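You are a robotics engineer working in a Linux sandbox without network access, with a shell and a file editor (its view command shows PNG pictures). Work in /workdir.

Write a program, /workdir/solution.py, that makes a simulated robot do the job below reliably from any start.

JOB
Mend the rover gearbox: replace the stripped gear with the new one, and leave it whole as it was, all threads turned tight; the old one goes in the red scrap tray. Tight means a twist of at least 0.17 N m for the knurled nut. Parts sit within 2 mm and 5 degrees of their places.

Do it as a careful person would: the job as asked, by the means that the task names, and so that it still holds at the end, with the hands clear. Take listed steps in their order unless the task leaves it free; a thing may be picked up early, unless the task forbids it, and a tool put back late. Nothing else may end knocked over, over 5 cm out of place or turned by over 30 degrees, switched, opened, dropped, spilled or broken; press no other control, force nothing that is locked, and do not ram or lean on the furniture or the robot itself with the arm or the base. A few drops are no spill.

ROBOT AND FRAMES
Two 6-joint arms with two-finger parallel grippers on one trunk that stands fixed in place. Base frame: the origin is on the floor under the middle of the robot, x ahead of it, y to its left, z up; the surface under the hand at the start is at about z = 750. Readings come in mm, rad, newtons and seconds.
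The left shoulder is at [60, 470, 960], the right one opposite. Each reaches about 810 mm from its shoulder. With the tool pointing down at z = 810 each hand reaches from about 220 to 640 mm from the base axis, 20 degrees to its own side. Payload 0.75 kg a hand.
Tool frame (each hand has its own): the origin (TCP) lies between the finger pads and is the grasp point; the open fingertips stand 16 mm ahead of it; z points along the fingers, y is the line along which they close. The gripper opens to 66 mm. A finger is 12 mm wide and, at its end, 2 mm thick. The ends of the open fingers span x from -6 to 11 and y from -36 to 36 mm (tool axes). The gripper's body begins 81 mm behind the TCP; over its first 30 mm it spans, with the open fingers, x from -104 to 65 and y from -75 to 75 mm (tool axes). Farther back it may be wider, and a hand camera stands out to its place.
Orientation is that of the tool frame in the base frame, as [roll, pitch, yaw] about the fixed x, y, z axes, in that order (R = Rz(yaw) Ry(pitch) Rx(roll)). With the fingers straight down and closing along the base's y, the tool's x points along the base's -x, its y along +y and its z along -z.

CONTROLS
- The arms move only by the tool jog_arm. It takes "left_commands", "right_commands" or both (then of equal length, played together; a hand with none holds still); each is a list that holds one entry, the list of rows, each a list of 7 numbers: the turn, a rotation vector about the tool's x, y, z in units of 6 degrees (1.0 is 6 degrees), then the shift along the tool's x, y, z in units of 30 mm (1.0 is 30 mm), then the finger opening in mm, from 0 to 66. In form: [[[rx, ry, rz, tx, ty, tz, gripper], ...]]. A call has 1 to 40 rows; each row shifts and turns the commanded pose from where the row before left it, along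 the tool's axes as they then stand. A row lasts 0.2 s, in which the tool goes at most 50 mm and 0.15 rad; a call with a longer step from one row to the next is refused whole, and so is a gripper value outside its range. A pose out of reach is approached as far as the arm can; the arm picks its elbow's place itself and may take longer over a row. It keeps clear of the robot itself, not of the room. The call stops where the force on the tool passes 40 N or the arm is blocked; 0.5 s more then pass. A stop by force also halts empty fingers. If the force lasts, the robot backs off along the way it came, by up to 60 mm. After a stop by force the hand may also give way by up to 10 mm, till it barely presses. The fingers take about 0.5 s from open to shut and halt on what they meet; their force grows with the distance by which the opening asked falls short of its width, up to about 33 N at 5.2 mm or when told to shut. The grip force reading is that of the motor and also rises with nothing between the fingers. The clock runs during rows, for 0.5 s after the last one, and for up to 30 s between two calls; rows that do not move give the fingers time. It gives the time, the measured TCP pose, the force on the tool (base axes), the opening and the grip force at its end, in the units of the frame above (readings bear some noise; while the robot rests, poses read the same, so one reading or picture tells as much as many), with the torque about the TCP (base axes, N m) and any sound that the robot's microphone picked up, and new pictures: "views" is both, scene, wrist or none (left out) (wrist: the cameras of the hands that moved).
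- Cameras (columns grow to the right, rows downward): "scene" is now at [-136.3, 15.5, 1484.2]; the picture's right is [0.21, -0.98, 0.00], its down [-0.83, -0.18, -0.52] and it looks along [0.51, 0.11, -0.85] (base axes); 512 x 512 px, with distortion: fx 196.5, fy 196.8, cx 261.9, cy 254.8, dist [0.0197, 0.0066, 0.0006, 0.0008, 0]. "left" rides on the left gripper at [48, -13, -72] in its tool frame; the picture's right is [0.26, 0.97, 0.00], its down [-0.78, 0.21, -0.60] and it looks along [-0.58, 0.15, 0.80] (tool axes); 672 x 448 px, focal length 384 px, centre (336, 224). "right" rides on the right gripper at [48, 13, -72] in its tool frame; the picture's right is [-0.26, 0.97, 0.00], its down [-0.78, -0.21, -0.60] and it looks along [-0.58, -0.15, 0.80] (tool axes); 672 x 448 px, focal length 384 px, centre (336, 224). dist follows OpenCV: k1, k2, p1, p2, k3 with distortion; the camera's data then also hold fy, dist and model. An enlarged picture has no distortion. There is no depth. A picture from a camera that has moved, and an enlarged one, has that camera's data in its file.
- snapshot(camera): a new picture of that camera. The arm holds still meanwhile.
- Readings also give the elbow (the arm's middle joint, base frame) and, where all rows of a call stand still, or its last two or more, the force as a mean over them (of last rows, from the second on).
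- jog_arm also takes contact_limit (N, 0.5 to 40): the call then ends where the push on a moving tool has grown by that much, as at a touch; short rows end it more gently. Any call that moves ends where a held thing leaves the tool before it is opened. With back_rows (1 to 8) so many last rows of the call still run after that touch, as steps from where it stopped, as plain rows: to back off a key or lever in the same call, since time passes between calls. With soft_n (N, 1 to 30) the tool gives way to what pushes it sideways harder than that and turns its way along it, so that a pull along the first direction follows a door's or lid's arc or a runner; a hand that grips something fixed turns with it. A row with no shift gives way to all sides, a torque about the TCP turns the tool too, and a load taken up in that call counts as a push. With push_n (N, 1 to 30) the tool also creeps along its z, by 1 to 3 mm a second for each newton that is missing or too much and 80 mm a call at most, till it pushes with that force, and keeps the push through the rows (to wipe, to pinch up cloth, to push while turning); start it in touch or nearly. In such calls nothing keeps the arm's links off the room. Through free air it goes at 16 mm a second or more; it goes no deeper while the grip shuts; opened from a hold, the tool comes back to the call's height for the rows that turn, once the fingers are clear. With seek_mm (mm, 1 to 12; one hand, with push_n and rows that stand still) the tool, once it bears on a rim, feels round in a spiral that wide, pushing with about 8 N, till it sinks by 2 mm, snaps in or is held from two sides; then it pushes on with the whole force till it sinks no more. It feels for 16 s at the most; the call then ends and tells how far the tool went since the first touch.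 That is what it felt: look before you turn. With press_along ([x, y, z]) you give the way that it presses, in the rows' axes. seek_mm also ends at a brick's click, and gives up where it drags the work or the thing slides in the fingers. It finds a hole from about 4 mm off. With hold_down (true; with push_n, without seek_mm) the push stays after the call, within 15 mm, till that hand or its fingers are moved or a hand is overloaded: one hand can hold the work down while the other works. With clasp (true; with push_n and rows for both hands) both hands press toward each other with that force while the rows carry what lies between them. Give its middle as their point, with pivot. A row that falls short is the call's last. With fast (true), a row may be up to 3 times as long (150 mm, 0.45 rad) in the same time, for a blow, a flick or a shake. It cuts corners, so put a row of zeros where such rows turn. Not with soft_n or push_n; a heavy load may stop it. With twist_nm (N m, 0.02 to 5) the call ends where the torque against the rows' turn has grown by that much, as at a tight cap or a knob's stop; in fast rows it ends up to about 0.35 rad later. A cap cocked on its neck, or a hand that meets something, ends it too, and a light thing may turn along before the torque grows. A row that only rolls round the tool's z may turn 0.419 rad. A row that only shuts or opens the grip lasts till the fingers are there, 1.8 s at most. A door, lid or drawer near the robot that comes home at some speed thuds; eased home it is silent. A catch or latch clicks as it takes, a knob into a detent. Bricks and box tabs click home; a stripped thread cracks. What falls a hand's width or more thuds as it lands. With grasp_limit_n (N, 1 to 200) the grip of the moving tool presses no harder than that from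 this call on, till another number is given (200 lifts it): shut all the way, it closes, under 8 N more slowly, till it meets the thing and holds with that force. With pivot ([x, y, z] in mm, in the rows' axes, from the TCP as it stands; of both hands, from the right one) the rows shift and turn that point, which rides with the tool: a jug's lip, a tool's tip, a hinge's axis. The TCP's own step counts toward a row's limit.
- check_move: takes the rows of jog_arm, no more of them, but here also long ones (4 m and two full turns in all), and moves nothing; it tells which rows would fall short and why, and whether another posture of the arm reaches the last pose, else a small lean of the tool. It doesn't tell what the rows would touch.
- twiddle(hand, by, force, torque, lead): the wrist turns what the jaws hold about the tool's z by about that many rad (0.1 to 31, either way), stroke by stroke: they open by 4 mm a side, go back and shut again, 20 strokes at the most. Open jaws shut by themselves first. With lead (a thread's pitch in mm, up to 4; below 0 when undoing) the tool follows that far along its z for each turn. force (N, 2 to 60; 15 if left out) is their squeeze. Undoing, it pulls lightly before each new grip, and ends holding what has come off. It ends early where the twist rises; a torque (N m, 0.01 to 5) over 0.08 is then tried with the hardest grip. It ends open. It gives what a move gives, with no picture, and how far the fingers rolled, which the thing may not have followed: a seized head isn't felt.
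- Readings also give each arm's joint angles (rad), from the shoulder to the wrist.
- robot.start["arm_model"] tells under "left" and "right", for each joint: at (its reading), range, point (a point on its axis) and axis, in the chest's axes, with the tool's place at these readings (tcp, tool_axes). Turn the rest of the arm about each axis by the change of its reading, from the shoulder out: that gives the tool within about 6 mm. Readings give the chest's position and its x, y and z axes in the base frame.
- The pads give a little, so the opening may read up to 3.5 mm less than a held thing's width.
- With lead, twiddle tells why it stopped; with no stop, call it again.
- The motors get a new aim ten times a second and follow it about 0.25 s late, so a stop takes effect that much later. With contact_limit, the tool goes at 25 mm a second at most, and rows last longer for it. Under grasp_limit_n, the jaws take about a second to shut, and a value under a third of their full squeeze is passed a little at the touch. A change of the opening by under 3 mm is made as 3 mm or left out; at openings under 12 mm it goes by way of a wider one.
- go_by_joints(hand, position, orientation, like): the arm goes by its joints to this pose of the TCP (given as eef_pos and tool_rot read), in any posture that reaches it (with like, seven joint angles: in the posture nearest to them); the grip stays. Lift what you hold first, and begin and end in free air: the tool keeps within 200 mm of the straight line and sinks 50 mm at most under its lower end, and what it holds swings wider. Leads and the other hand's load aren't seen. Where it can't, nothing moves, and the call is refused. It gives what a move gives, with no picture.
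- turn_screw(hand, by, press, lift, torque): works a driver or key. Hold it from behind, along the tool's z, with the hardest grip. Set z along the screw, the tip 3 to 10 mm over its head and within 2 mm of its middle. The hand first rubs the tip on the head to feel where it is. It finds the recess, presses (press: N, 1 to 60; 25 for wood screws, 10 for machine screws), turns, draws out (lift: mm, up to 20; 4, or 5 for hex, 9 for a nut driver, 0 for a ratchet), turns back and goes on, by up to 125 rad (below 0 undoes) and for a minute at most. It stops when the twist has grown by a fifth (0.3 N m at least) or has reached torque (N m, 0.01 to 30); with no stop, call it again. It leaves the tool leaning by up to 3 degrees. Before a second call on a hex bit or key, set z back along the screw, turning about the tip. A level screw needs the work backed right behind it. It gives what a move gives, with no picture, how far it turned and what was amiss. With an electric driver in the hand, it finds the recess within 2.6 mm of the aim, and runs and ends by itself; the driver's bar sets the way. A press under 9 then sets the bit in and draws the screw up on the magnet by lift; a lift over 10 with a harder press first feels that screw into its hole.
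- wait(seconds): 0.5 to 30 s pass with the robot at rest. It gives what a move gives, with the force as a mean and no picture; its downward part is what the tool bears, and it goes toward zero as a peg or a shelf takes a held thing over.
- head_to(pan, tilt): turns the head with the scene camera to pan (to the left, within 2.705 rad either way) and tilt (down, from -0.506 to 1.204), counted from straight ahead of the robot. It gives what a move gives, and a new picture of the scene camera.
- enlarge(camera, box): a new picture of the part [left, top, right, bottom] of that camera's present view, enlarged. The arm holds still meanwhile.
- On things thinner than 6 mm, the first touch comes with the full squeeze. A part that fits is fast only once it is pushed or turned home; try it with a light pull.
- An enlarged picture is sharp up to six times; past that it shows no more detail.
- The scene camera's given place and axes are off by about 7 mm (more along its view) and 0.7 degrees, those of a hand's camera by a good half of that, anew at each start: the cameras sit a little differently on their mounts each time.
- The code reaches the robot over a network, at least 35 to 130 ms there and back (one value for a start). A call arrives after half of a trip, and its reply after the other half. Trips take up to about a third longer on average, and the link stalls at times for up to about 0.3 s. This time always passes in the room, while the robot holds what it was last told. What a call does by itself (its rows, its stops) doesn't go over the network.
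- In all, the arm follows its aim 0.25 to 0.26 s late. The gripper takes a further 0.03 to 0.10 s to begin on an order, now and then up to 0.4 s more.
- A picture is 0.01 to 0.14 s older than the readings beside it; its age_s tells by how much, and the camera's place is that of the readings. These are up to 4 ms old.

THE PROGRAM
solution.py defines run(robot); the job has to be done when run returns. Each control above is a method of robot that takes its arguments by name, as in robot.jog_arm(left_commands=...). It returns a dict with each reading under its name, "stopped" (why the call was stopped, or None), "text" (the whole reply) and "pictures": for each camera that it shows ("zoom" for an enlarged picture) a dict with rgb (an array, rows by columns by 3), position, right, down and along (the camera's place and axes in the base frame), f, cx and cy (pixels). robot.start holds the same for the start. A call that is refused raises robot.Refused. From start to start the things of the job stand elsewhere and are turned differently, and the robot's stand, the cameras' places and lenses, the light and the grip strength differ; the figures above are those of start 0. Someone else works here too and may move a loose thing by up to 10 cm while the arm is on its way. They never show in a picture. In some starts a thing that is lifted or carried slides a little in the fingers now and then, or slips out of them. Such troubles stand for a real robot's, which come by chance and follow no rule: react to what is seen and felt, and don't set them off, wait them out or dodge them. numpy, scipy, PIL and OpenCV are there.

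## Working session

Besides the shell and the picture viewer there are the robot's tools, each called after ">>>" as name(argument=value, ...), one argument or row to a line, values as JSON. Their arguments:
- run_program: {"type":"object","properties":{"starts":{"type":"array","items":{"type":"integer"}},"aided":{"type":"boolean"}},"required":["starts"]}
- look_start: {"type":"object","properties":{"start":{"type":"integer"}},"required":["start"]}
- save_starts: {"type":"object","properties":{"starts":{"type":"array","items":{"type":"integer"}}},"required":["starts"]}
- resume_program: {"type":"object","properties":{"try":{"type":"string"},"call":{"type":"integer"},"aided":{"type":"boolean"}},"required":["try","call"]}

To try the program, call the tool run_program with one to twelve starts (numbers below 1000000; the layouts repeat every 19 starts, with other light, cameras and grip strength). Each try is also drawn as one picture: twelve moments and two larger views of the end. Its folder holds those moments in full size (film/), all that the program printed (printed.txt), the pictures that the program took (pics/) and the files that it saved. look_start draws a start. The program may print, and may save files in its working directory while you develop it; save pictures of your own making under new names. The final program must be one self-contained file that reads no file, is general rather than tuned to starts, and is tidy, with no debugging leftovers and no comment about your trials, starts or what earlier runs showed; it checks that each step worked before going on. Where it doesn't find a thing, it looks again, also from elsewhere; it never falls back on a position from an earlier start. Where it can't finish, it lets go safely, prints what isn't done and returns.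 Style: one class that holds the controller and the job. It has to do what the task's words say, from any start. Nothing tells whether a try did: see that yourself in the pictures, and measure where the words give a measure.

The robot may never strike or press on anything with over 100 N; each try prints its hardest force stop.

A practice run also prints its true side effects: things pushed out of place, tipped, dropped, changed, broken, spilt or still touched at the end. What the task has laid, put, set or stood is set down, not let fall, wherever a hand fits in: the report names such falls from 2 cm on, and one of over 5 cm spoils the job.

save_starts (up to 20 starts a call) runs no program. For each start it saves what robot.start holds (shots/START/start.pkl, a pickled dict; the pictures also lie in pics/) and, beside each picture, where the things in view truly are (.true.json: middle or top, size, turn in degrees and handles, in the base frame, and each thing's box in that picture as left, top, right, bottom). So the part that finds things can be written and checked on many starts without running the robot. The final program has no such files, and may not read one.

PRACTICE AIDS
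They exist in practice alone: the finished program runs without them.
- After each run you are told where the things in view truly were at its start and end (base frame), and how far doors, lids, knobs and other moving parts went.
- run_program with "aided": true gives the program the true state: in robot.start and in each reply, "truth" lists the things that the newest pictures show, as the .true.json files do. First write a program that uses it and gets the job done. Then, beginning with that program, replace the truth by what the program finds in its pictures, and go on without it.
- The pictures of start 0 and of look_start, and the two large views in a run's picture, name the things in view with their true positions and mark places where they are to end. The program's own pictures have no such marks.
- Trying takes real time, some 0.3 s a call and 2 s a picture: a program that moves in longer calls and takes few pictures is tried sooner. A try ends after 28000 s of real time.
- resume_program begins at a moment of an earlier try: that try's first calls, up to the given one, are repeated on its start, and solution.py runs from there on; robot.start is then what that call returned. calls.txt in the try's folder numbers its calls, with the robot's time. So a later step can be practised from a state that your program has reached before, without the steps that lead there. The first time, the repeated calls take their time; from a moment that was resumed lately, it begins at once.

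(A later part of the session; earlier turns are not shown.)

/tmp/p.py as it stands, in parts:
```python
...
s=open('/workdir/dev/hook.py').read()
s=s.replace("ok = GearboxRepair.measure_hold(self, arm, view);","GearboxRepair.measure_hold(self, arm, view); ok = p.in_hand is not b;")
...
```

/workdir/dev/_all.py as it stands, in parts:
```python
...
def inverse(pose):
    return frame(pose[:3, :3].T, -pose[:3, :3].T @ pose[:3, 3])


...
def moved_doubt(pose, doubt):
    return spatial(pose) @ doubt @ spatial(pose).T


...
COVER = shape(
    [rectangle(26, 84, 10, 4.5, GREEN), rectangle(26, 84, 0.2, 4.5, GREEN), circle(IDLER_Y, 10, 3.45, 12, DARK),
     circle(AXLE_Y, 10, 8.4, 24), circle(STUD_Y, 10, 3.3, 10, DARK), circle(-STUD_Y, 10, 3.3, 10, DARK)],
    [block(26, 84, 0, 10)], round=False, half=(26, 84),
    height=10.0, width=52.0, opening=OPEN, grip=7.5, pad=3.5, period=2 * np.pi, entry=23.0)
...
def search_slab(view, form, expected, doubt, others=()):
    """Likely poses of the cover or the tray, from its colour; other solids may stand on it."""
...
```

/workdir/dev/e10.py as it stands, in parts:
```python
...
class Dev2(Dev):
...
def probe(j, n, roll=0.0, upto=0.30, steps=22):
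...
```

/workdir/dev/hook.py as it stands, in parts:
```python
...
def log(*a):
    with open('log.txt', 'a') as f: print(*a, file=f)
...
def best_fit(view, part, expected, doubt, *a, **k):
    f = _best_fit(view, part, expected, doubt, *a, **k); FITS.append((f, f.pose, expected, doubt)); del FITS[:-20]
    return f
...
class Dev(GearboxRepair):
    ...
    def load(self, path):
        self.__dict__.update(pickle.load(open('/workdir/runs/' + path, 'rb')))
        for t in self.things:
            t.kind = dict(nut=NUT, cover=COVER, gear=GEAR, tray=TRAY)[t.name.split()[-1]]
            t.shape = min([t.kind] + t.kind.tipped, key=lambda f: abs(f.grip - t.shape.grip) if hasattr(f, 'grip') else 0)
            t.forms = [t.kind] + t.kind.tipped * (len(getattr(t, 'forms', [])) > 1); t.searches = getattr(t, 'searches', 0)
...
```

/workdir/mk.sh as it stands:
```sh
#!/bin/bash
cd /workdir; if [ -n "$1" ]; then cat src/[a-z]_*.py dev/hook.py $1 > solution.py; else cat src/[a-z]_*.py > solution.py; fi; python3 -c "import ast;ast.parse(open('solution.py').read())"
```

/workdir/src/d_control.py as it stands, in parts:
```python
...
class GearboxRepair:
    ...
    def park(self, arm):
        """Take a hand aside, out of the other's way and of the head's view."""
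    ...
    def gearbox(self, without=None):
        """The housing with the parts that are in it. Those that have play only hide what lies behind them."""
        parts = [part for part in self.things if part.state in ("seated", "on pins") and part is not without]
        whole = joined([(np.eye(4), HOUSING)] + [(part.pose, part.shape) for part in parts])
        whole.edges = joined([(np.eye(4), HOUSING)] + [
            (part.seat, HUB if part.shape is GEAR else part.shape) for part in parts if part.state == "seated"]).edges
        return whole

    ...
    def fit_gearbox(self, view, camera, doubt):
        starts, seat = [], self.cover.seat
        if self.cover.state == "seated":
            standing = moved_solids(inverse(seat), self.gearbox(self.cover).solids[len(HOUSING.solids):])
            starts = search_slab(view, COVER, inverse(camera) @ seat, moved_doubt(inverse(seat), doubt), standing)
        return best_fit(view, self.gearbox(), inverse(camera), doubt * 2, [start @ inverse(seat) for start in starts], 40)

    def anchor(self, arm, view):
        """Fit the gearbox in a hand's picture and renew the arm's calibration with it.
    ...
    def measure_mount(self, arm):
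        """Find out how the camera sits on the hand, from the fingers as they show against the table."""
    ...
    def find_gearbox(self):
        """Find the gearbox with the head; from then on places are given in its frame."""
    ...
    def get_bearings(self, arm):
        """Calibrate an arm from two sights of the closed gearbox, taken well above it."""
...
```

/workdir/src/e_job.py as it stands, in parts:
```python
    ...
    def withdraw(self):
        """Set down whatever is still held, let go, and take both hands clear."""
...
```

View /workdir/runs/039_start135/film.png

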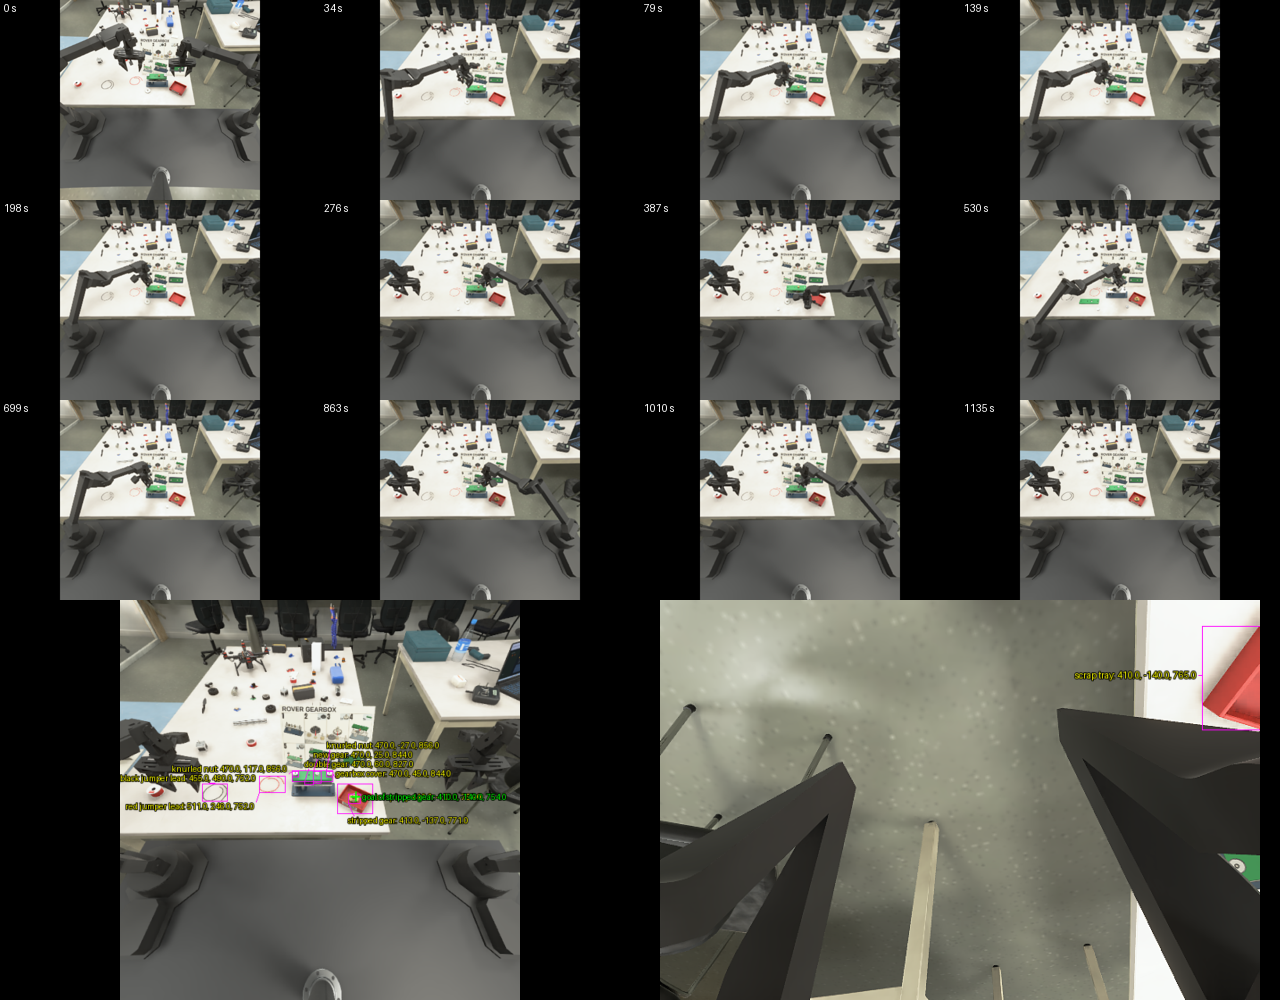

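```bash
cd /workdir; awk 'length>120 {print FILENAME": "FNR": "length}' src/*.py; ls runs/039_start135; grep -n -i -E "stop|force" runs/039_start135/calls.txt | head -20; head -5 runs/039_start135/calls.txt | cut -c1-300
```

```text
src/d_control.py: 304: 122
calls.txt
film
film.png
pics
printed.txt
solution.py
1 3.5 s jog_arm
2 5.9 s jog_arm
3 7.0 s head_to
4 7.2 s enlarge
5 7.3 s enlarge
```

```bash
cd /workdir; cat dev/hook.py | head -80; echo ------; cat dev/e6.py; echo -----; cat dev/lg.py; sed -n 304p src/d_control.py
```

```text
# ======== development hooks ========
import pickle, os, time, traceback
np.set_printoptions(suppress=True, linewidth=200)
def log(*a):
    with open('log.txt', 'a') as f: print(*a, file=f)
_best_fit = best_fit
FITS = []
def best_fit(view, part, expected, doubt, *a, **k):
    f = _best_fit(view, part, expected, doubt, *a, **k); FITS.append((f, f.pose, expected, doubt)); del FITS[:-20]
    return f
def r1(x, n=1): return np.round(x, n).tolist()
class Dev(GearboxRepair):
    ncall = 0
    def call(self, control, **a):
        self.ncall += 1
        try: r = GearboxRepair.call(self, control, **a)
        except Exception as e: log(self.ncall, 'REFUSED', repr(e)); self.ncall -= 1; raise
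        if r.get('heard'): log(self.ncall, 'HEARD', r['heard'])
        with open('trace.txt', 'a') as f:
            f.write(f"--- {self.ncall} {control} " + str({k: (len(v[0]) if 'commands' in k else v) for k, v in a.items()}) + '\n' + r['text'] + '\n')
        if r.get('stopped'): log(self.ncall, control, 'STOPPED', r['stopped'])
        if any('out of reach' in k for k in r): log(self.ncall, 'OUT OF REACH')
        if r.get('pictures'):
            st = {k: v for k, v in self.__dict__.items() if k not in ('robot', 'head')}
            pickle.dump(dict(reply=r, state=st), open(f'v{self.ncall:04d}.pkl', 'wb'))
        return r
    def jog(self, arm, rows, **o):
        try: return GearboxRepair.jog(self, arm, rows, **o)
        finally:
            if arm.sights: self.say(arm, f'  jog{len(rows)}')
    def anchor(self, arm, view):
        t = self.tool(arm)[:3, 3]; k = len(arm.sights); FITS.clear(); GearboxRepair.anchor(self, arm, view); ok = len(arm.sights) > k; fit, pose, exp, doubt = max(FITS, key=lambda f: f[0].merit)
        d = twist_of(inverse(pose) @ exp)
        log(self.ncall, ' sight', arm.name[0], 'OK' if ok else '--', round(fit.support), round(fit.share, 2), r1(np.degrees(d[:3]), 2), r1(apply(motion(d), t) - t), 'maha', round(float(d @ np.linalg.solve(doubt, d)), 1), 'WIDE' * (len(FITS) > 1))
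    def measure_hold(self, arm, view):
        p = arm.held; b = p.in_hand; GearboxRepair.measure_hold(self, arm, view); ok = p.in_hand is not b; fit = FITS[-1][0]; g = (0, 0, p.shape.grip)
        log(self.ncall, ' hold', p.name, 'OK' if ok else 'FAILED', round(fit.support), round(fit.share, 2), 'grip point', r1(apply(p.in_hand, g), 2), 'moved', r1(apply(p.in_hand, g) - apply(b, g), 2), 'tilt', r1(np.degrees(p.in_hand[:2, 2])), 'turned', r1(np.degrees(rotation_vector(p.in_hand @ inverse(b)))))
        self.truth(p)
        return ok
    def fit_near(self, view, thing, place, doubt, form=None, tries=24):
        f = GearboxRepair.fit_near(self, view, thing, place, doubt, form, tries)
        if f.share > (.2 if tries > 6 else .3): log(self.ncall, ' fit', thing.name + ('' if f.shape is thing.kind else '/' + str([f.shape is x for x in thing.kind.tipped].index(True))), 'OK' if f.good else '--', round(f.support), round(f.share, 2), r1(f.pose[:3, 3]), 'yaw', r1(np.degrees(yaw_of(f.pose))), 'tilt', r1(np.degrees(f.pose[:2, 2])), 'from', r1(place[:3, 3]))
        if f.good: self.truth(thing)
        return f
    def say(self, arm, tag=''):
        t = self.tool(arm); n = arm.name; g = arm.base @ forward(arm.chain, self.true_joints(arm, arm.goal))[0]
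        log(self.ncall, tag, n[0], r1(t[:3, 3]), 'miss', r1(t[:3, 3] - g[:3, 3]), r1(np.degrees(rotation_vector(t @ inverse(g)))), 'tilt', r1(np.degrees(t[:2, 2])), 'yaw', round(np.degrees(yaw_of(t)), 1), 'roll', round(self.roll_of(arm, self.joints(arm)), 2), 'gap', self.gap(arm), 'F', self.now[n + '_ft_force'], self.now[n + '_wrist_torque'][2], 'lag', r1(arm.lag), 't', self.now['t'])
    def check(self, tag):
        log('CHECK', tag, 'call', self.ncall, 't', self.now['t'])
        pickle.dump({k: v for k, v in self.__dict__.items() if k not in ('robot',)}, open(f'ck_{tag}.pkl', 'wb'))
    def persist(self, step, part):
        self.check(step.__name__ + '_' + part.name.replace(' ', '_')); return GearboxRepair.persist(self, step, part)
    def load(self, path):
        self.__dict__.update(pickle.load(open('/workdir/runs/' + path, 'rb')))
        for t in self.things:
            t.kind = dict(nut=NUT, cover=COVER, gear=GEAR, tray=TRAY)[t.name.split()[-1]]
            t.shape = min([t.kind] + t.kind.tipped, key=lambda f: abs(f.grip - t.shape.grip) if hasattr(f, 'grip') else 0)
            t.forms = [t.kind] + t.kind.tipped * (len(getattr(t, 'forms', [])) > 1); t.searches = getattr(t, 'searches', 0)
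    def truth(self, thing):
        T = self.now.get('truth') or []; T = T['things'] if isinstance(T, dict) else T
        name = {'old gear': 'stripped gear', 'cover': 'gearbox cover'}.get(thing.name, 'knurled nut' if thing.kind is NUT else thing.name)
        c = np.round(inverse(self.base)[:2, 3] / 50 - (.4, .9)) * 50 + (20, 45)
        o = [(r1(np.array(t['centre']) - (*c, 750 + thing.shape.height / 2)), t.get('yaw'), t.get('tilt')) for t in T if t['name'] == name]
        if o: log('      truth', o)
def traced(name):
    inner = getattr(GearboxRepair, name)
    def f(self, *a, **k):
        log('##', self.ncall, name, [getattr(x, 'name', None) or (r1(x[:3, 3]) if getattr(x, 'shape', 0) == (4, 4) else '') for x in a]); t = time.process_time()
        try: r = inner(self, *a, **k)
        except Exception as e:
            log('## raised', name, repr(e))
            if type(e) not in (LookupError, RuntimeError): log(traceback.format_exc())
            raise
        if name == 'plan': log('##   ->', r[0] and (r[0].name, r1(np.degrees(tilt_of(r[1])))), round(time.process_time() - t, 1), 's')
        if name in ('free_spot',): log('##   ->', r1(r[:3, 3]), round(time.process_time() - t, 1), 's')
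        if name in ('lower', 'approach', 'lift', 'slide_home', 'comes_off'): log('##   ->', name, r if isinstance(r, (bool, np.bool_)) else round(r, 1))
        if name == 'tighten' and r: log('##   -> TIGHT undone', round(a[1].undone, 2), 'twist', self.twist(a[0]), 'drag', a[2], 'z', r1(self.tool(a[0])[2, 3]))
        return r
------
def run(robot):
    j = Dev(robot)
    try: j.mend(); log('END', j.now['t'])
    except Exception: log(traceback.format_exc()); print(traceback.format_exc()[-200:])
-----
#!/usr/bin/env python3
# lg.py RUN from to [level]: compact log between call numbers. level 0: steps; 1: + fits; 2: + jogs; 3: + sights
import sys,re,glob
run=glob.glob('/workdir/runs/'+sys.argv[1]+'*')[0]; a,b=int(sys.argv[2]),int(sys.argv[3]); lv=int(sys.argv[4]) if len(sys.argv)>4 else 1
n=0; out=[]
for l in open(run+'/log.txt'):
    l=l.rstrip(); m=re.match(r'(?:## )?(\d+) ',l)
    if m: n=int(m[1])
    if not a<=n<=b: continue
    l=re.sub(r' +',' ',l).replace(', ',',').replace("'",'').replace('-0.0,','0,').replace('0.0,','0,') if False else re.sub(r' +',' ',l).replace(', ',',').replace("'",'')
    l=re.sub(r'(\d)\.0\b',r'\1',l)
    if re.match(r'## (\d+ (approach|lift|lower|plan|free_spot|let_go|comes_off|slide_home|tighten|grip_nut)|-> (approach|lift))',l): continue
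    if ' jog' in l and 'STOPPED' not in l:
        if lv<2: continue
        l=re.sub(r' miss (\[\S*\]) \[\S*\]',r' m\1',l); l=re.sub(r' lag \S* t \S*| yaw \S*','',l)
    elif ' sight ' in l:
        if lv<3: continue
    elif ' fit ' in l or ' hold ' in l:
        if lv<1 and 'FAILED' not in l and ' -- ' not in l: continue
        l=re.sub(r' from .*| moved \S*| turned \S*','',l).replace('grip point ','')
    elif l.startswith(' truth'):
        if lv<1: continue
        t=re.findall(r'\((\[\S*?\],[^)]*)\)',l)
        if len(t)>1:
            t=[x for x in t if not re.match(r'\[0,-?72,99\]',x)] or t
        if out: out[-1]+=' T'+' '.join(t)
        continue
    l=l.replace('; the commanded pose is now the measured one','').replace('jog_arm STOPPED stopped in','STOP')
    out.append(l)
print('\n'.join(x[:170] for x in out))
        return best_fit(view, self.gearbox(), inverse(camera), doubt * 2, [start @ inverse(seat) for start in starts], 40)
```

```bash
cd /workdir; python3 - <<'E'
p='src/d_control.py'; s=open(p).read()
old='''            starts = search_slab(view, COVER, inverse(camera) @ seat, moved_doubt(inverse(seat), doubt), standing)
        return best_fit(view, self.gearbox(), inverse(camera), doubt * 2, [start @ inverse(seat) for start in starts], 40)
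'''
new='''            starts = search_slab(view, COVER, inverse(camera) @ seat, moved_doubt(inverse(seat), doubt), standing)
        starts = [start @ inverse(seat) for start in starts]
        return best_fit(view, self.gearbox(), inverse(camera), doubt * 2, starts, 40)
'''
assert old in s; open(p,'w').write(s.replace(old,new))
E
./mk.sh dev/e10.py; cat dev/e10.py
```

```text
def yaw_now(j, n):
    T = j.now.get('truth') or []; T = T['things'] if isinstance(T, dict) else T
    c = apply(inverse(j.base), n.seat[:3, 3]); T = [t for t in T if t['name'] == 'knurled nut' and np.linalg.norm(t['centre'] - c) < 50]
    return T[0].get('yaw') if T else None
class Dev2(Dev):
    seq = None
    def turn_nut(self, arm, nut, roll, step=0.41, **o):
        small = abs(roll - self.roll_of(arm, arm.goal) - 0.03) < 1e-6
        r = Dev.turn_nut(self, arm, nut, roll, step, **o)
        if self.seq is not None:
            y = yaw_now(self, nut)
            self.seq.append(('' if y == self.last or y is None else f'[{y:.0f}]') + ('' if small else '~') + f'{self.twist(arm) * 100:.0f}'); self.last = y
        return r
    def tighten(self, arm, nut, drag, gap):
        self.seq, self.last = [], yaw_now(self, nut); first = self.last
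        r = Dev.tighten(self, arm, nut, drag, gap)
        if self.seq: log('PASS', nut.name, arm.name, r, f'drag {drag:.2f}', first, ' '.join(self.seq))
        self.seq = None
        return r
def probe(j, n, roll=0.0, upto=0.30, steps=22):
    arm = j.nut_arm(n); j.grip_nut(arm, n, roll); out = []; last = None
    for k in range(steps):
        j.call('snapshot', camera=arm.name); y = yaw_now(j, n)
        out.append(('' if y == last else f'[{y:.0f}] ') + f"{j.twist(arm)*100:.0f}"); last = y
        if abs(j.twist(arm)) > upto: break
        j.turn_nut(arm, n, j.roll_of(arm, arm.goal) + 0.015)
    j.jog(arm, j.release_rows(arm, NUT)); j.lift(arm, 30, 15)
    log('PROBE', n.name, ' '.join(out))
def run(robot):
    j = Dev2(robot)
    try:
        j.mend(); log('END', j.now['t'])
        if j.now.get('truth') and all(n.state == 'seated' for n in j.nuts):
            for n in j.nuts[::-1]: probe(j, n)
            j.withdraw()
    except Exception: log(traceback.format_exc()); print(traceback.format_exc()[-200:])
```

>>> run_program(
  starts=[135,134],
  aided=true,
)

```text
start 135: the program ran to its end; ended at 1049 s after 551 calls; force stops 0; side effects: none; picture: runs/040_start135/film.png
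truly, at the start (base frame, mm): double gear middle [470.0, 60.0, 827.0], turned -90.0 degrees; new gear middle [385.0, 124.0, 767.0], turned -119.0 degrees; gearbox cover middle [470.0, 45.0, 844.0], turned -90.0 degrees; knurled nut middle [470.0, 117.0, 856.0], turned -90.0 degrees; knurled nut middle [470.0, -27.0, 856.0], turned -90.0 degrees; stripped gear middle [472.0, 25.0, 844.0], turned -90.0 degrees; red scrap tray top [410.0, -140.0, 754.0], turned -122.0 degrees; scrap tray middle [410.0, -140.0, 765.0], turned -122.0 degrees; red jumper lead middle [511.0, 246.0, 752.0]; leaflet middle [671.0, -16.0, 883.0], turned -92.0 degrees
truly, at the end (base frame, mm): double gear middle [470.0, 60.0, 827.0], turned -90.0 degrees; new gear middle [470.0, 26.0, 844.0], turned -135.0 degrees; gearbox cover middle [469.0, 45.0, 844.0], turned -90.0 degrees; knurled nut middle [470.0, 117.0, 856.0], turned 66.0 degrees; knurled nut middle [470.0, -27.0, 856.0], turned 69.0 degrees; stripped gear middle [413.0, -136.0, 771.0], turned -99.0 degrees; red scrap tray top [410.0, -140.0, 754.0], turned -122.0 degrees; black jumper lead middle [455.0, 490.0, 752.0]; red jumper lead middle [511.0, 246.0, 752.0]; scrap tray middle [410.0, -140.0, 765.0], turned -122.0 degrees
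The gearbox is mended, and the old gear is in the scrap tray.

start 134: the program ran to its end; ended at 985 s after 552 calls; force stops 0; side effects: none; picture: runs/040_start134/film.png
truly, at the start (base frame, mm): double gear middle [370.0, 60.0, 827.0], turned -90.0 degrees; new gear middle [222.0, -113.0, 767.0], turned -33.0 degrees; gearbox cover middle [370.0, 45.0, 844.0], turned -90.0 degrees; knurled nut middle [370.0, 117.0, 856.0], turned -90.0 degrees; knurled nut middle [370.0, -27.0, 856.0], turned -90.0 degrees; stripped gear middle [372.0, 25.0, 844.0], turned -90.0 degrees; red scrap tray top [354.0, -150.0, 754.0], turned -86.0 degrees; scrap tray middle [354.0, -150.0, 765.0], turned -86.0 degrees; red jumper lead middle [411.0, 246.0, 752.0]; leaflet middle [603.0, 142.0, 883.0], turned -89.0 degrees; black jumper lead middle [355.0, 490.0, 752.0]
truly, at the end (base frame, mm): double gear middle [370.0, 60.0, 827.0], turned -90.0 degrees; new gear middle [370.0, 25.0, 844.0], turned -150.0 degrees; gearbox cover middle [370.0, 44.0, 844.0], turned -90.0 degrees; knurled nut middle [370.0, 117.0, 856.0], turned 70.0 degrees; knurled nut middle [370.0, -27.0, 856.0], turned 58.0 degrees; stripped gear middle [354.0, -149.0, 771.0], turned -124.0 degrees; red scrap tray top [354.0, -150.0, 754.0], turned -86.0 degrees; black jumper lead middle [355.0, 490.0, 752.0]; red jumper lead middle [411.0, 246.0, 752.0]; scrap tray middle [354.0, -150.0, 765.0], turned -86.0 degrees
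The gearbox is mended, and the old gear is in the scrap tray.
```

```bash
cd /workdir; grep -h -E "^(PASS|PROBE)|STOPPED" runs/040_start135/log.txt | cut -c1-260; echo; grep -h -E "^(PASS|PROBE)|STOPPED" runs/040_start134/log.txt | cut -c1-260; ls runs/039_start135/pics | wc -l; ls runs/039_start135/pics | tail -5
```

```text
274 jog_arm STOPPED stopped in row 3 (left hand): it sank and bears again, or is held from two sides; the commanded pose is now the measured one
340 jog_arm STOPPED stopped in row 25 (left hand): the torque grew by the amount asked; the commanded pose is now the measured one
PASS left nut left True drag 0.06 161.0 [159]12 [157]9 [155]9 [154]6 [74]~-25 24 [72]30 [71]26 [70]35
430 jog_arm STOPPED stopped in row 22 (right hand): the torque grew by the amount asked; the commanded pose is now the measured one
PASS right nut right True drag 0.06 158.0 [156]4 [155]6 [153]4 [151]3 [81]~-18 [80]20 [79]21 [77]23 [76]26 [74]25 [73]33 [72]32 [70]38
PASS left nut left True drag 0.06 70.0 [69]23 25 14 15 16 21 26 32 [68]36
PASS right nut right True drag 0.06 70.0 13 15 19 28 33 [69]37
PASS left nut left True drag 0.06 68.0 25 [67]26 19 18 14 11 15 25 30 38
PROBE right nut [69] -4 30 29 35
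PROBE left nut [67] -4 19 [66] 38

325 jog_arm STOPPED stopped in row 18 (left hand): the torque grew by the amount asked; the commanded pose is now the measured one
PASS left nut left True drag 0.04 153.0 [151]9 [150]9 [148]4 [146]7 [91]~-19 [90]27 [89]30 [88]30 [86]33
398 jog_arm STOPPED stopped in row 23 (left hand): the torque grew by the amount asked; the commanded pose is now the measured one
PASS right nut left True drag 0.07 145.0 [143]5 [142]10 [140]7 [138]9 [65]~-22 22 24 [63]20 [62]34 [61]26 [59]38
PASS left nut left True drag 0.06 86.0 [85]14 [84]17 [82]21 [80]18 [79]24 [77]26 [76]30 [74]29 31 23 28 20 16 17 13 18 23 32 [73]30 [72]41
PASS right nut left True drag 0.06 59.0 17 18 22 33 33 [58]39
PASS left nut left True drag 0.06 72.0 27 [71]34
PROBE right nut [58] 2 24 29 35
PROBE left nut [71] 3 23 28 26 29 22 22 17 19 20 18 14 11 13 13 14 20 17 21 [70] 28 29 30
234
640_zoom.png
641_zoom.json
641_zoom.png
644_right.json
644_right.png
```

```bash
cd /workdir; cat runs/039_start135/printed.txt; awk '{printf "%s:%s%s ", $1, substr($4,1,1), ($4=="jog_arm"? sprintf("%.1f",$2-p):""); p=$2} END{print ""}' runs/039_start135/calls.txt | fold -w 220; ls dev; ls shots | head -30
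```

```text
Trying again: the right nut has slid in the fingers.
The gearbox is mended, and the old gear is in the scrap tray.
1:j3.5 2:j2.4 3:h 4:e 5:e 6:j6.2 7:j0.8 8:j0.8 9:s 10:j3.7 11:j0.8 12:s 13:j5.4 14:j3.2 15:j0.8 16:j0.7 17:s 18:j4.6 19:j0.7 20:s 21:j5.2 22:e 23:e 24:j7.3 25:j0.8 26:j0.7 27:s 28:j6.5 29:e 30:j3.2 31:j0.8 32:s 33:j5.3 3
4:j1.9 35:j1.8 36:j1.8 37:s 38:j4.2 39:j1.8 40:s 41:j3.5 42:j3.6 43:j4.6 44:j1.7 45:j1.8 46:j1.8 47:s 48:j3.0 49:j3.6 50:j4.7 51:j1.8 52:j1.7 53:s 54:j3.0 55:j3.5 56:j4.7 57:j1.8 58:j1.7 59:j1.8 60:s 61:j3.2 62:j3.6 63:j
4.6 64:j1.7 65:j1.8 66:j1.8 67:s 68:j3.8 69:j3.5 70:j4.7 71:j1.8 72:s 73:j3.3 74:j3.7 75:j4.5 76:j1.8 77:j1.8 78:s 79:j3.4 80:j3.6 81:j1.4 82:j4.4 83:j1.8 84:j1.8 85:s 86:j3.7 87:j3.5 88:j1.4 89:j1.4 90:j2.2 91:s 92:j5.5
 93:j0.8 94:s 95:j2.5 96:j1.0 97:j1.0 98:j1.0 99:j1.0 100:j0.8 101:j1.4 102:j1.3 103:s 104:j3.9 105:j2.1 106:e 107:j3.8 108:j0.8 109:s 110:j5.1 111:j1.9 112:j1.8 113:j1.7 114:s 115:j4.0 116:s 117:j3.7 118:j3.6 119:j4.6 1
20:j1.8 121:j1.8 122:j1.8 123:s 124:j3.3 125:j1.7 126:j1.8 127:s 128:j3.4 129:j3.6 130:j4.6 131:j1.8 132:j1.8 133:j1.7 134:s 135:j4.4 136:j1.8 137:s 138:j3.4 139:j3.6 140:j4.6 141:j1.8 142:s 143:j3.6 144:j3.7 145:j4.6 14
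6:j1.8 147:s 148:j3.0 149:j3.6 150:j4.8 151:j1.8 152:j1.8 153:j1.7 154:s 155:j3.8 156:j1.8 157:s 158:j3.4 159:s 160:j3.7 161:j3.5 162:j4.6 163:j1.9 164:s 165:j4.3 166:j3.5 167:j1.4 168:j1.4 169:j2.2 170:s 171:j5.3 172:j0
.8 173:s 174:j3.2 175:j1.0 176:j1.0 177:j1.0 178:j1.0 179:j1.3 180:j1.4 181:s 182:j3.2 183:j3.6 184:e 185:j4.2 186:j0.8 187:s 188:j4.3 189:s 190:j4.6 191:j1.9 192:j1.8 193:s 194:j3.8 195:j0.7 196:s 197:j2.1 198:j1.6 199:
j1.0 200:j1.0 201:j1.0 202:j0.8 203:j0.7 204:j1.4 205:j1.4 206:s 207:j2.5 208:j3.5 209:e 210:j5.7 211:j0.7 212:s 213:j4.0 214:s 215:j3.7 216:j1.8 217:j1.8 218:j1.8 219:j1.8 220:j1.5 221:j1.6 222:s 223:j3.9 224:j0.8 225:j
0.7 226:s 227:j2.5 228:j0.7 229:s 230:j2.5 231:j1.0 232:j1.0 233:j0.9 234:j1.0 235:j1.0 236:j1.4 237:j1.4 238:s 239:j2.5 240:j2.8 241:j3.2 242:j0.7 243:s 244:j3.3 245:s 246:j3.4 247:j1.6 248:j1.6 249:j1.6 250:j1.5 251:j1
.4 252:j1.4 253:s 254:j3.1 255:j0.8 256:j0.7 257:s 258:j3.1 259:j1.8 260:j1.8 261:j1.8 262:j1.8 263:s 264:j3.5 265:j1.7 266:j1.0 267:j1.2 268:j1.0 269:j1.0 270:j1.2 271:j0.7 272:j1.4 273:j1.4 274:s 275:j8.2 276:j0.8 277:
s 278:j2.6 279:j1.6 280:s 281:j2.4 282:j1.6 283:j1.6 284:j1.8 285:j1.4 286:s 287:j3.6 288:j0.7 289:s 290:j2.3 291:j1.8 292:j1.8 293:s 294:j2.3 295:j1.8 296:j1.0 297:j1.0 298:j0.7 299:j18.2 300:j1.0 301:j1.4 302:j0.8 303:
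j1.3 304:j1.4 305:s 306:j7.6 307:j0.8 308:s 309:j2.9 310:j1.6 311:j1.6 312:s 313:j3.1 314:j1.6 315:j1.6 316:j1.4 317:j1.4 318:s 319:j7.9 320:j0.8 321:j0.7 322:s 323:j3.5 324:j1.8 325:j1.8 326:s 327:j3.1 328:j1.0 329:j1.0
 330:j0.8 331:j3.1 332:j2.1 333:j1.4 334:j4.6 335:j1.8 336:s 337:j2.9 338:j3.6 339:j4.5 340:j1.8 341:s 342:j3.0 343:j3.5 344:j4.6 345:j1.8 346:s 347:j2.9 348:j3.6 349:j4.6 350:j1.7 351:s 352:j3.4 353:j3.6 354:j4.6 355:j1
.8 356:s 357:j3.5 358:j3.5 359:j4.8 360:j1.8 361:j1.8 362:s 363:j3.5 364:j1.5 365:j0.8 366:j0.8 367:j0.8 368:j0.7 369:j6.4 370:j0.8 371:j0.8 372:j0.8 373:j0.7 374:j0.8 375:j1.4 376:j1.4 377:s 378:j2.4 379:j2.8 380:j4.4 3
81:j0.7 382:s 383:j3.0 384:j1.5 385:s 386:j2.4 387:j1.6 388:j1.5 389:j1.6 390:j1.4 391:j1.4 392:s 393:j6.6 394:j0.8 395:s 396:j3.1 397:j1.8 398:j1.8 399:s 400:j3.3 401:j1.8 402:e 403:j6.9 404:j0.8 405:s 406:j3.5 407:j1.6
 408:j1.0 409:j1.0 410:j1.0 411:j0.9 412:j1.0 413:j0.8 414:j1.4 415:j1.4 416:s 417:j3.0 418:j0.7 419:s 420:j3.8 421:j1.6 422:j1.6 423:s 424:j2.8 425:j1.6 426:j1.6 427:j1.7 428:j1.6 429:j1.3 430:j1.4 431:s 432:j7.4 433:j0
.7 434:s 435:j3.3 436:j1.8 437:s 438:j4.3 439:j1.8 440:j1.8 441:j1.8 442:j1.8 443:j0.8 444:j0.8 445:j1.0 446:j1.0 447:j0.8 448:j2.9 449:j0.9 450:j1.4 451:j1.4 452:j6.7 453:j0.8 454:s 455:j4.3 456:j1.8 457:j1.8 458:j1.7 4
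59:j1.8 460:s 461:j3.8 462:j1.8 463:j1.8 464:j1.7 465:j1.8 466:j1.0 467:j1.0 468:j3.0 469:j2.1 470:j1.4 471:j4.6 472:j1.8 473:s 474:j3.2 475:j3.6 476:j4.6 477:j1.8 478:s 479:j3.0 480:j4.4 481:j4.6 482:j1.8 483:s 484:j3.3
 485:j1.7 486:s 487:j3.2 488:j3.6 489:j4.6 490:j1.8 491:j1.8 492:j1.8 493:s 494:j3.1 495:j4.0 496:j4.6 497:j1.8 498:s 499:j3.6 500:j4.0 501:j4.6 502:j1.8 503:j1.9 504:s 505:j3.5 506:s 507:j2.9 508:j1.6 509:j0.8 510:j0.8 
511:j0.7 512:j0.8 513:j5.3 514:j0.9 515:j0.8 516:j0.7 517:j0.8 518:j0.8 519:j0.7 520:j1.4 521:j1.4 522:s 523:j2.5 524:j3.2 525:j3.0 526:j0.9 527:s 528:j4.7 529:j1.8 530:j1.8 531:j1.8 532:s 533:j3.0 534:j0.8 535:j0.8 536:
j0.7 537:j0.8 538:j0.8 539:j0.8 540:j0.8 541:j1.3 542:j1.4 543:s 544:j2.5 545:j4.4 546:j3.5 547:j0.7 548:j0.8 549:s 550:j4.7 551:j1.8 552:j1.8 553:s 554:j4.4 555:j0.8 556:j1.4 557:j1.1 558:s 559:j4.3 560:j7.6 561:j3.0 56
2:j0.8 563:s 564:j5.0 565:j1.7 566:j1.8 567:j1.8 568:s 569:j3.0 570:j0.7 571:j0.8 572:j0.8 573:j0.8 574:j0.8 575:j0.7 576:j0.9 577:j0.8 578:j1.4 579:j1.3 580:s 581:j2.4 582:j4.4 583:e 584:e 585:j5.4 586:j0.8 587:s 588:j5
.9 
_all.py
base0.py
c1.py
c10.py
c11.py
c12.py
c2.py
c3.py
c4.py
c5.py
c6.py
c7.py
c8.py
c9.py
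d1.py
e1.py
e10.py
e11.py
e12.py
e2.py
e3.py
e4.py
e5.py
e6.py
e7.py
e8.py
e9.py
ed.py
eq.py
exp1.py
fake.py
hook.py
kin.py
lg.py
lg.sh
lib.py
lm.py
ov.py
poses1.pkl
poses2.pkl
rp.py
t1.py
t10.py
t11.py
t12.py
t13.py
t14.py
t15.py
t16.py
t17.py
t18.py
t19.py
t2.py
t20.py
t21.py
t22.py
t23.py
t24.py
t25.py
t26.py
t27.py
t28.py
t29.py
t3.py
t30.py
t31.py
t32.py
t33.py
t34.py
t35.py
t36.py
t37.py
t38.py
t39.py
t4.py
t40.py
t5.py
t6.py
t7.py
t8.py
t9.py
tr.py
vis0.py
vis1.py
vm.py
zm.py
0
1
10
11
12
13
14
15
16
17
18
2
3
4
5
6
7
8
9
```

```bash
cd /workdir; cat dev/e11.py; echo ----; cat dev/e12.py; echo ---; sed -n 80,120p dev/hook.py; for s in 128 129 131 137 135; do tail -1 runs/039_start$s/calls.txt; done
```

```text
def run(robot):
    j = Dev(robot)
    try: j.get_ready(); print([len(a.sights) for a in j.arms])
    except Exception: log(traceback.format_exc()); print(traceback.format_exc()[-200:])
----
class Dev2(Dev):
    def look(self, arm):
        q0 = self.joints(arm); out = []
        for k in range(4):
            r = self.call('snapshot', camera=arm.name); p = r['pictures'][arm.name]
            v = view_of(p, moved_solids(inverse(arm.mount), [hull(x) for x in finger_corners(66)], 1.0))
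            out.append((v, p, self.joints(arm) - q0, r.get('t')))
            if k: self.call('wait', seconds=0.7)
        c, d = self.camera_doubt(arm)
        for v, p, dq, t in out:
            f = self.fit_gearbox(v, c, d + spread(.015, 6)); C = inverse(f.pose)
            log('STILL', arm.name, t, p.get('age_s'), r1(dq * 1000, 0), r1(p['position']), r1(C[:3, 3]), r1(C[:3, 2], 3), round(f.share, 2))
        return Dev.look(self, arm)
def run(robot):
    j = Dev2(robot)
    try:
        for arm in j.arms: j.measure_mount(arm)
        for arm in j.arms: j.park(arm)
        j.find_gearbox()
        for arm in j.arms[::-1]: j.get_bearings(arm)
    except Exception: log(traceback.format_exc()); print(traceback.format_exc()[-200:])
---
        return r
    f.__name__ = name; setattr(Dev, name, f)
for _n in 'take set_down put_in unscrew screw_on tighten find plan free_spot lower approach lift let_go get_bearings slide_home feel_for_hole start_thread comes_off scrap put_aside grip_nut check_tray withdraw turn_up'.split():
    if hasattr(GearboxRepair, _n): traced(_n)
517 967.3 s jog_arm
601 1172.5 s jog_arm
520 998.5 s jog_arm
502 1008.4 s jog_arm
588 1135.4 s jog_arm
```

```bash
cd /workdir; python3 - <<'E'
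s=open('dev/e10.py').read()
head=s[:s.index('def run(robot):')]
open('dev/e13.py','w').write(head+'''
class Proxy:
    def __init__(self, robot):
        self._r = robot
        first = pickle.load(open('/workdir/shots/0/start.pkl', 'rb'))
        self.start = dict(robot.start)
        for k in ('arm_model', 'chest axes', 'chest position'):
            if k not in self.start: self.start[k] = first[k]; log('borrowed', k)
        self.start['pictures'] = {n: robot.snapshot(camera=n)['pictures'][n] for n in ('left', 'right')}
    def __getattr__(self, k): return getattr(self._r, k)
def run(robot):
    try:
        j = Dev2(Proxy(robot))
        for arm in j.arms: j.measure_mount(arm)
        for arm in j.arms: j.park(arm)
        j.find_gearbox()
        for arm in j.arms[::-1]: j.get_bearings(arm)
        for n in j.nuts[::-1]: probe(j, n, upto=0.33, steps=30)
        j.withdraw()
        print(''.join(l for l in open('log.txt') if l.startswith('PROBE')))
    except Exception: log(traceback.format_exc()); print(traceback.format_exc()[-400:])
''')
E
./mk.sh dev/e13.py
```

```text
(no output)
```

>>> resume_program(
  try="039_start135",
  call=588,
  aided=true,
)

```text
start 135: the program ran to its end; ended at 1237 s after 93 calls; force stops 1, the hardest at 40 N; side effects: none; picture: runs/041_start135/film.png
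truly, at the start (base frame, mm): double gear middle [470.0, 60.0, 827.0], turned -90.0 degrees; new gear middle [385.0, 124.0, 767.0], turned -119.0 degrees; gearbox cover middle [470.0, 45.0, 844.0], turned -90.0 degrees; knurled nut middle [470.0, 117.0, 856.0], turned -90.0 degrees; knurled nut middle [470.0, -27.0, 856.0], turned -90.0 degrees; stripped gear middle [472.0, 25.0, 844.0], turned -90.0 degrees; red scrap tray top [410.0, -140.0, 754.0], turned -122.0 degrees; scrap tray middle [410.0, -140.0, 765.0], turned -122.0 degrees; red jumper lead middle [511.0, 246.0, 752.0]; leaflet middle [671.0, -16.0, 883.0], turned -92.0 degrees
truly, at the end (base frame, mm): double gear middle [470.0, 60.0, 827.0], turned -90.0 degrees; new gear middle [470.0, 25.0, 844.0], turned -135.0 degrees; gearbox cover middle [470.0, 45.0, 844.0], turned -90.0 degrees; knurled nut middle [470.0, 117.0, 856.0], turned 10.0 degrees; knurled nut middle [470.0, -27.0, 856.0], turned 108.0 degrees; stripped gear middle [413.0, -137.0, 771.0], turned -100.0 degrees; red scrap tray top [410.0, -140.0, 754.0], turned -122.0 degrees; black jumper lead middle [455.0, 490.0, 752.0]; red jumper lead middle [511.0, 246.0, 752.0]; scrap tray middle [410.0, -140.0, 765.0], turned -122.0 degrees
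PROBE right nut [109] -1 21 26 24 21 16 19 [108] 11 15 14 14 13 17 23 19 18 33 27 28 34
PROBE left nut [10] 9 17 38
```

>>> resume_program(
  try="039_start128",
  call=517,
  aided=true,
)

```text
start 128: the program ran to its end; ended at 1032 s after 55 calls; force stops 0; side effects: none; picture: runs/042_start128/film.png
truly, at the start (base frame, mm): double gear middle [420.0, 110.0, 827.0], turned -90.0 degrees; new gear middle [342.0, 138.0, 767.0], turned -127.0 degrees; gearbox cover middle [420.0, 95.0, 844.0], turned -90.0 degrees; knurled nut middle [420.0, 167.0, 856.0], turned -90.0 degrees; knurled nut middle [420.0, 23.0, 856.0], turned -90.0 degrees; stripped gear middle [422.0, 75.0, 844.0], turned -90.0 degrees; red scrap tray top [361.0, -67.0, 754.0], turned 134.0 degrees; scrap tray middle [361.0, -67.0, 765.0], turned 134.0 degrees; red jumper lead middle [461.0, 296.0, 752.0]; leaflet middle [622.0, 77.0, 883.0], turned -93.0 degrees
truly, at the end (base frame, mm): double gear middle [420.0, 110.0, 827.0], turned -92.0 degrees; new gear middle [420.0, 75.0, 844.0], turned 180.0 degrees; gearbox cover middle [421.0, 95.0, 844.0], turned -90.0 degrees; knurled nut middle [420.0, 167.0, 856.0], turned 42.0 degrees; knurled nut middle [420.0, 23.0, 856.0], turned -89.0 degrees; stripped gear middle [363.0, -64.0, 771.0], turned -83.0 degrees; red scrap tray top [361.0, -67.0, 754.0], turned 134.0 degrees; black jumper lead middle [405.0, 540.0, 752.0]; red jumper lead middle [461.0, 296.0, 752.0]; scrap tray middle [361.0, -67.0, 765.0], turned 134.0 degrees
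PROBE right nut [-89] 2 28 40
PROBE left nut [43] 9 25 [42] 32 39
```

>>> resume_program(
  try="039_start131",
  call=520,
  aided=true,
)

```text
start 131: the program ran to its end; ended at 1101 s after 104 calls; force stops 0; side effects: none; picture: runs/043_start131/film.png
truly, at the start (base frame, mm): double gear middle [370.0, 10.0, 827.0], turned -90.0 degrees; new gear middle [231.0, 14.0, 767.0], turned 154.0 degrees; gearbox cover middle [370.0, -5.0, 844.0], turned -90.0 degrees; knurled nut middle [370.0, 67.0, 856.0], turned -90.0 degrees; knurled nut middle [370.0, -77.0, 856.0], turned -90.0 degrees; stripped gear middle [372.0, -25.0, 844.0], turned -90.0 degrees; red scrap tray top [361.0, -239.0, 754.0], turned -86.0 degrees; scrap tray middle [361.0, -239.0, 765.0], turned -86.0 degrees; red jumper lead middle [411.0, 196.0, 752.0]; leaflet middle [612.0, -30.0, 883.0], turned -91.0 degrees; black jumper lead middle [355.0, 440.0, 752.0]
truly, at the end (base frame, mm): double gear middle [370.0, 10.0, 827.0], turned -87.0 degrees; new gear middle [370.0, -25.0, 844.0], turned 26.0 degrees; gearbox cover middle [369.0, -5.0, 844.0], turned -90.0 degrees; knurled nut middle [370.0, 67.0, 856.0], turned -6.0 degrees; knurled nut middle [370.0, -77.0, 856.0], turned 48.0 degrees; stripped gear middle [368.0, -234.0, 771.0], turned -79.0 degrees; red scrap tray top [361.0, -239.0, 754.0], turned -86.0 degrees; black jumper lead middle [355.0, 440.0, 752.0]; scrap tray middle [361.0, -239.0, 765.0], turned -86.0 degrees; red jumper lead middle [411.0, 196.0, 752.0]
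PROBE right nut [50] 0 33 33 [49] 31 30 30 25 26 25 25 23 21 22 25 14 18 16 16 10 15 18 [48] 19 24 28 30 29 34
PROBE left nut [-5] 11 23 [-6] 37
```

>>> resume_program(
  try="039_start137",
  call=502,
  aided=true,
)

```text
start 137: the program ran to its end; ended at 1090 s after 54 calls; force stops 0; side effects: none; picture: runs/044_start137/film.png
truly, at the start (base frame, mm): double gear middle [370.0, 60.0, 827.0], turned -90.0 degrees; new gear middle [281.0, 15.0, 767.0], turned -133.0 degrees; gearbox cover middle [370.0, 45.0, 844.0], turned -90.0 degrees; knurled nut middle [370.0, 117.0, 856.0], turned -90.0 degrees; knurled nut middle [370.0, -27.0, 856.0], turned -90.0 degrees; stripped gear middle [372.0, 25.0, 844.0], turned -90.0 degrees; red scrap tray top [339.0, -131.0, 754.0], turned -117.0 degrees; scrap tray middle [339.0, -131.0, 765.0], turned -117.0 degrees; red jumper lead middle [411.0, 247.0, 752.0]; leaflet middle [595.0, 129.0, 883.0], turned -88.0 degrees; black jumper lead middle [355.0, 490.0, 752.0]
truly, at the end (base frame, mm): double gear middle [370.0, 60.0, 827.0], turned -90.0 degrees; new gear middle [370.0, 25.0, 844.0], turned -165.0 degrees; gearbox cover middle [371.0, 44.0, 844.0], turned -90.0 degrees; knurled nut middle [370.0, 117.0, 856.0], turned 62.0 degrees; knurled nut middle [370.0, -27.0, 856.0], turned -72.0 degrees; stripped gear middle [344.0, -128.0, 771.0], turned -95.0 degrees; red scrap tray top [339.0, -131.0, 754.0], turned -117.0 degrees; black jumper lead middle [355.0, 490.0, 752.0]; red jumper lead middle [411.0, 247.0, 752.0]; scrap tray middle [339.0, -131.0, 765.0], turned -117.0 degrees
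PROBE right nut [-71] 9 21 [-72] 34
PROBE left nut [63] 5 21 [62] 37
```

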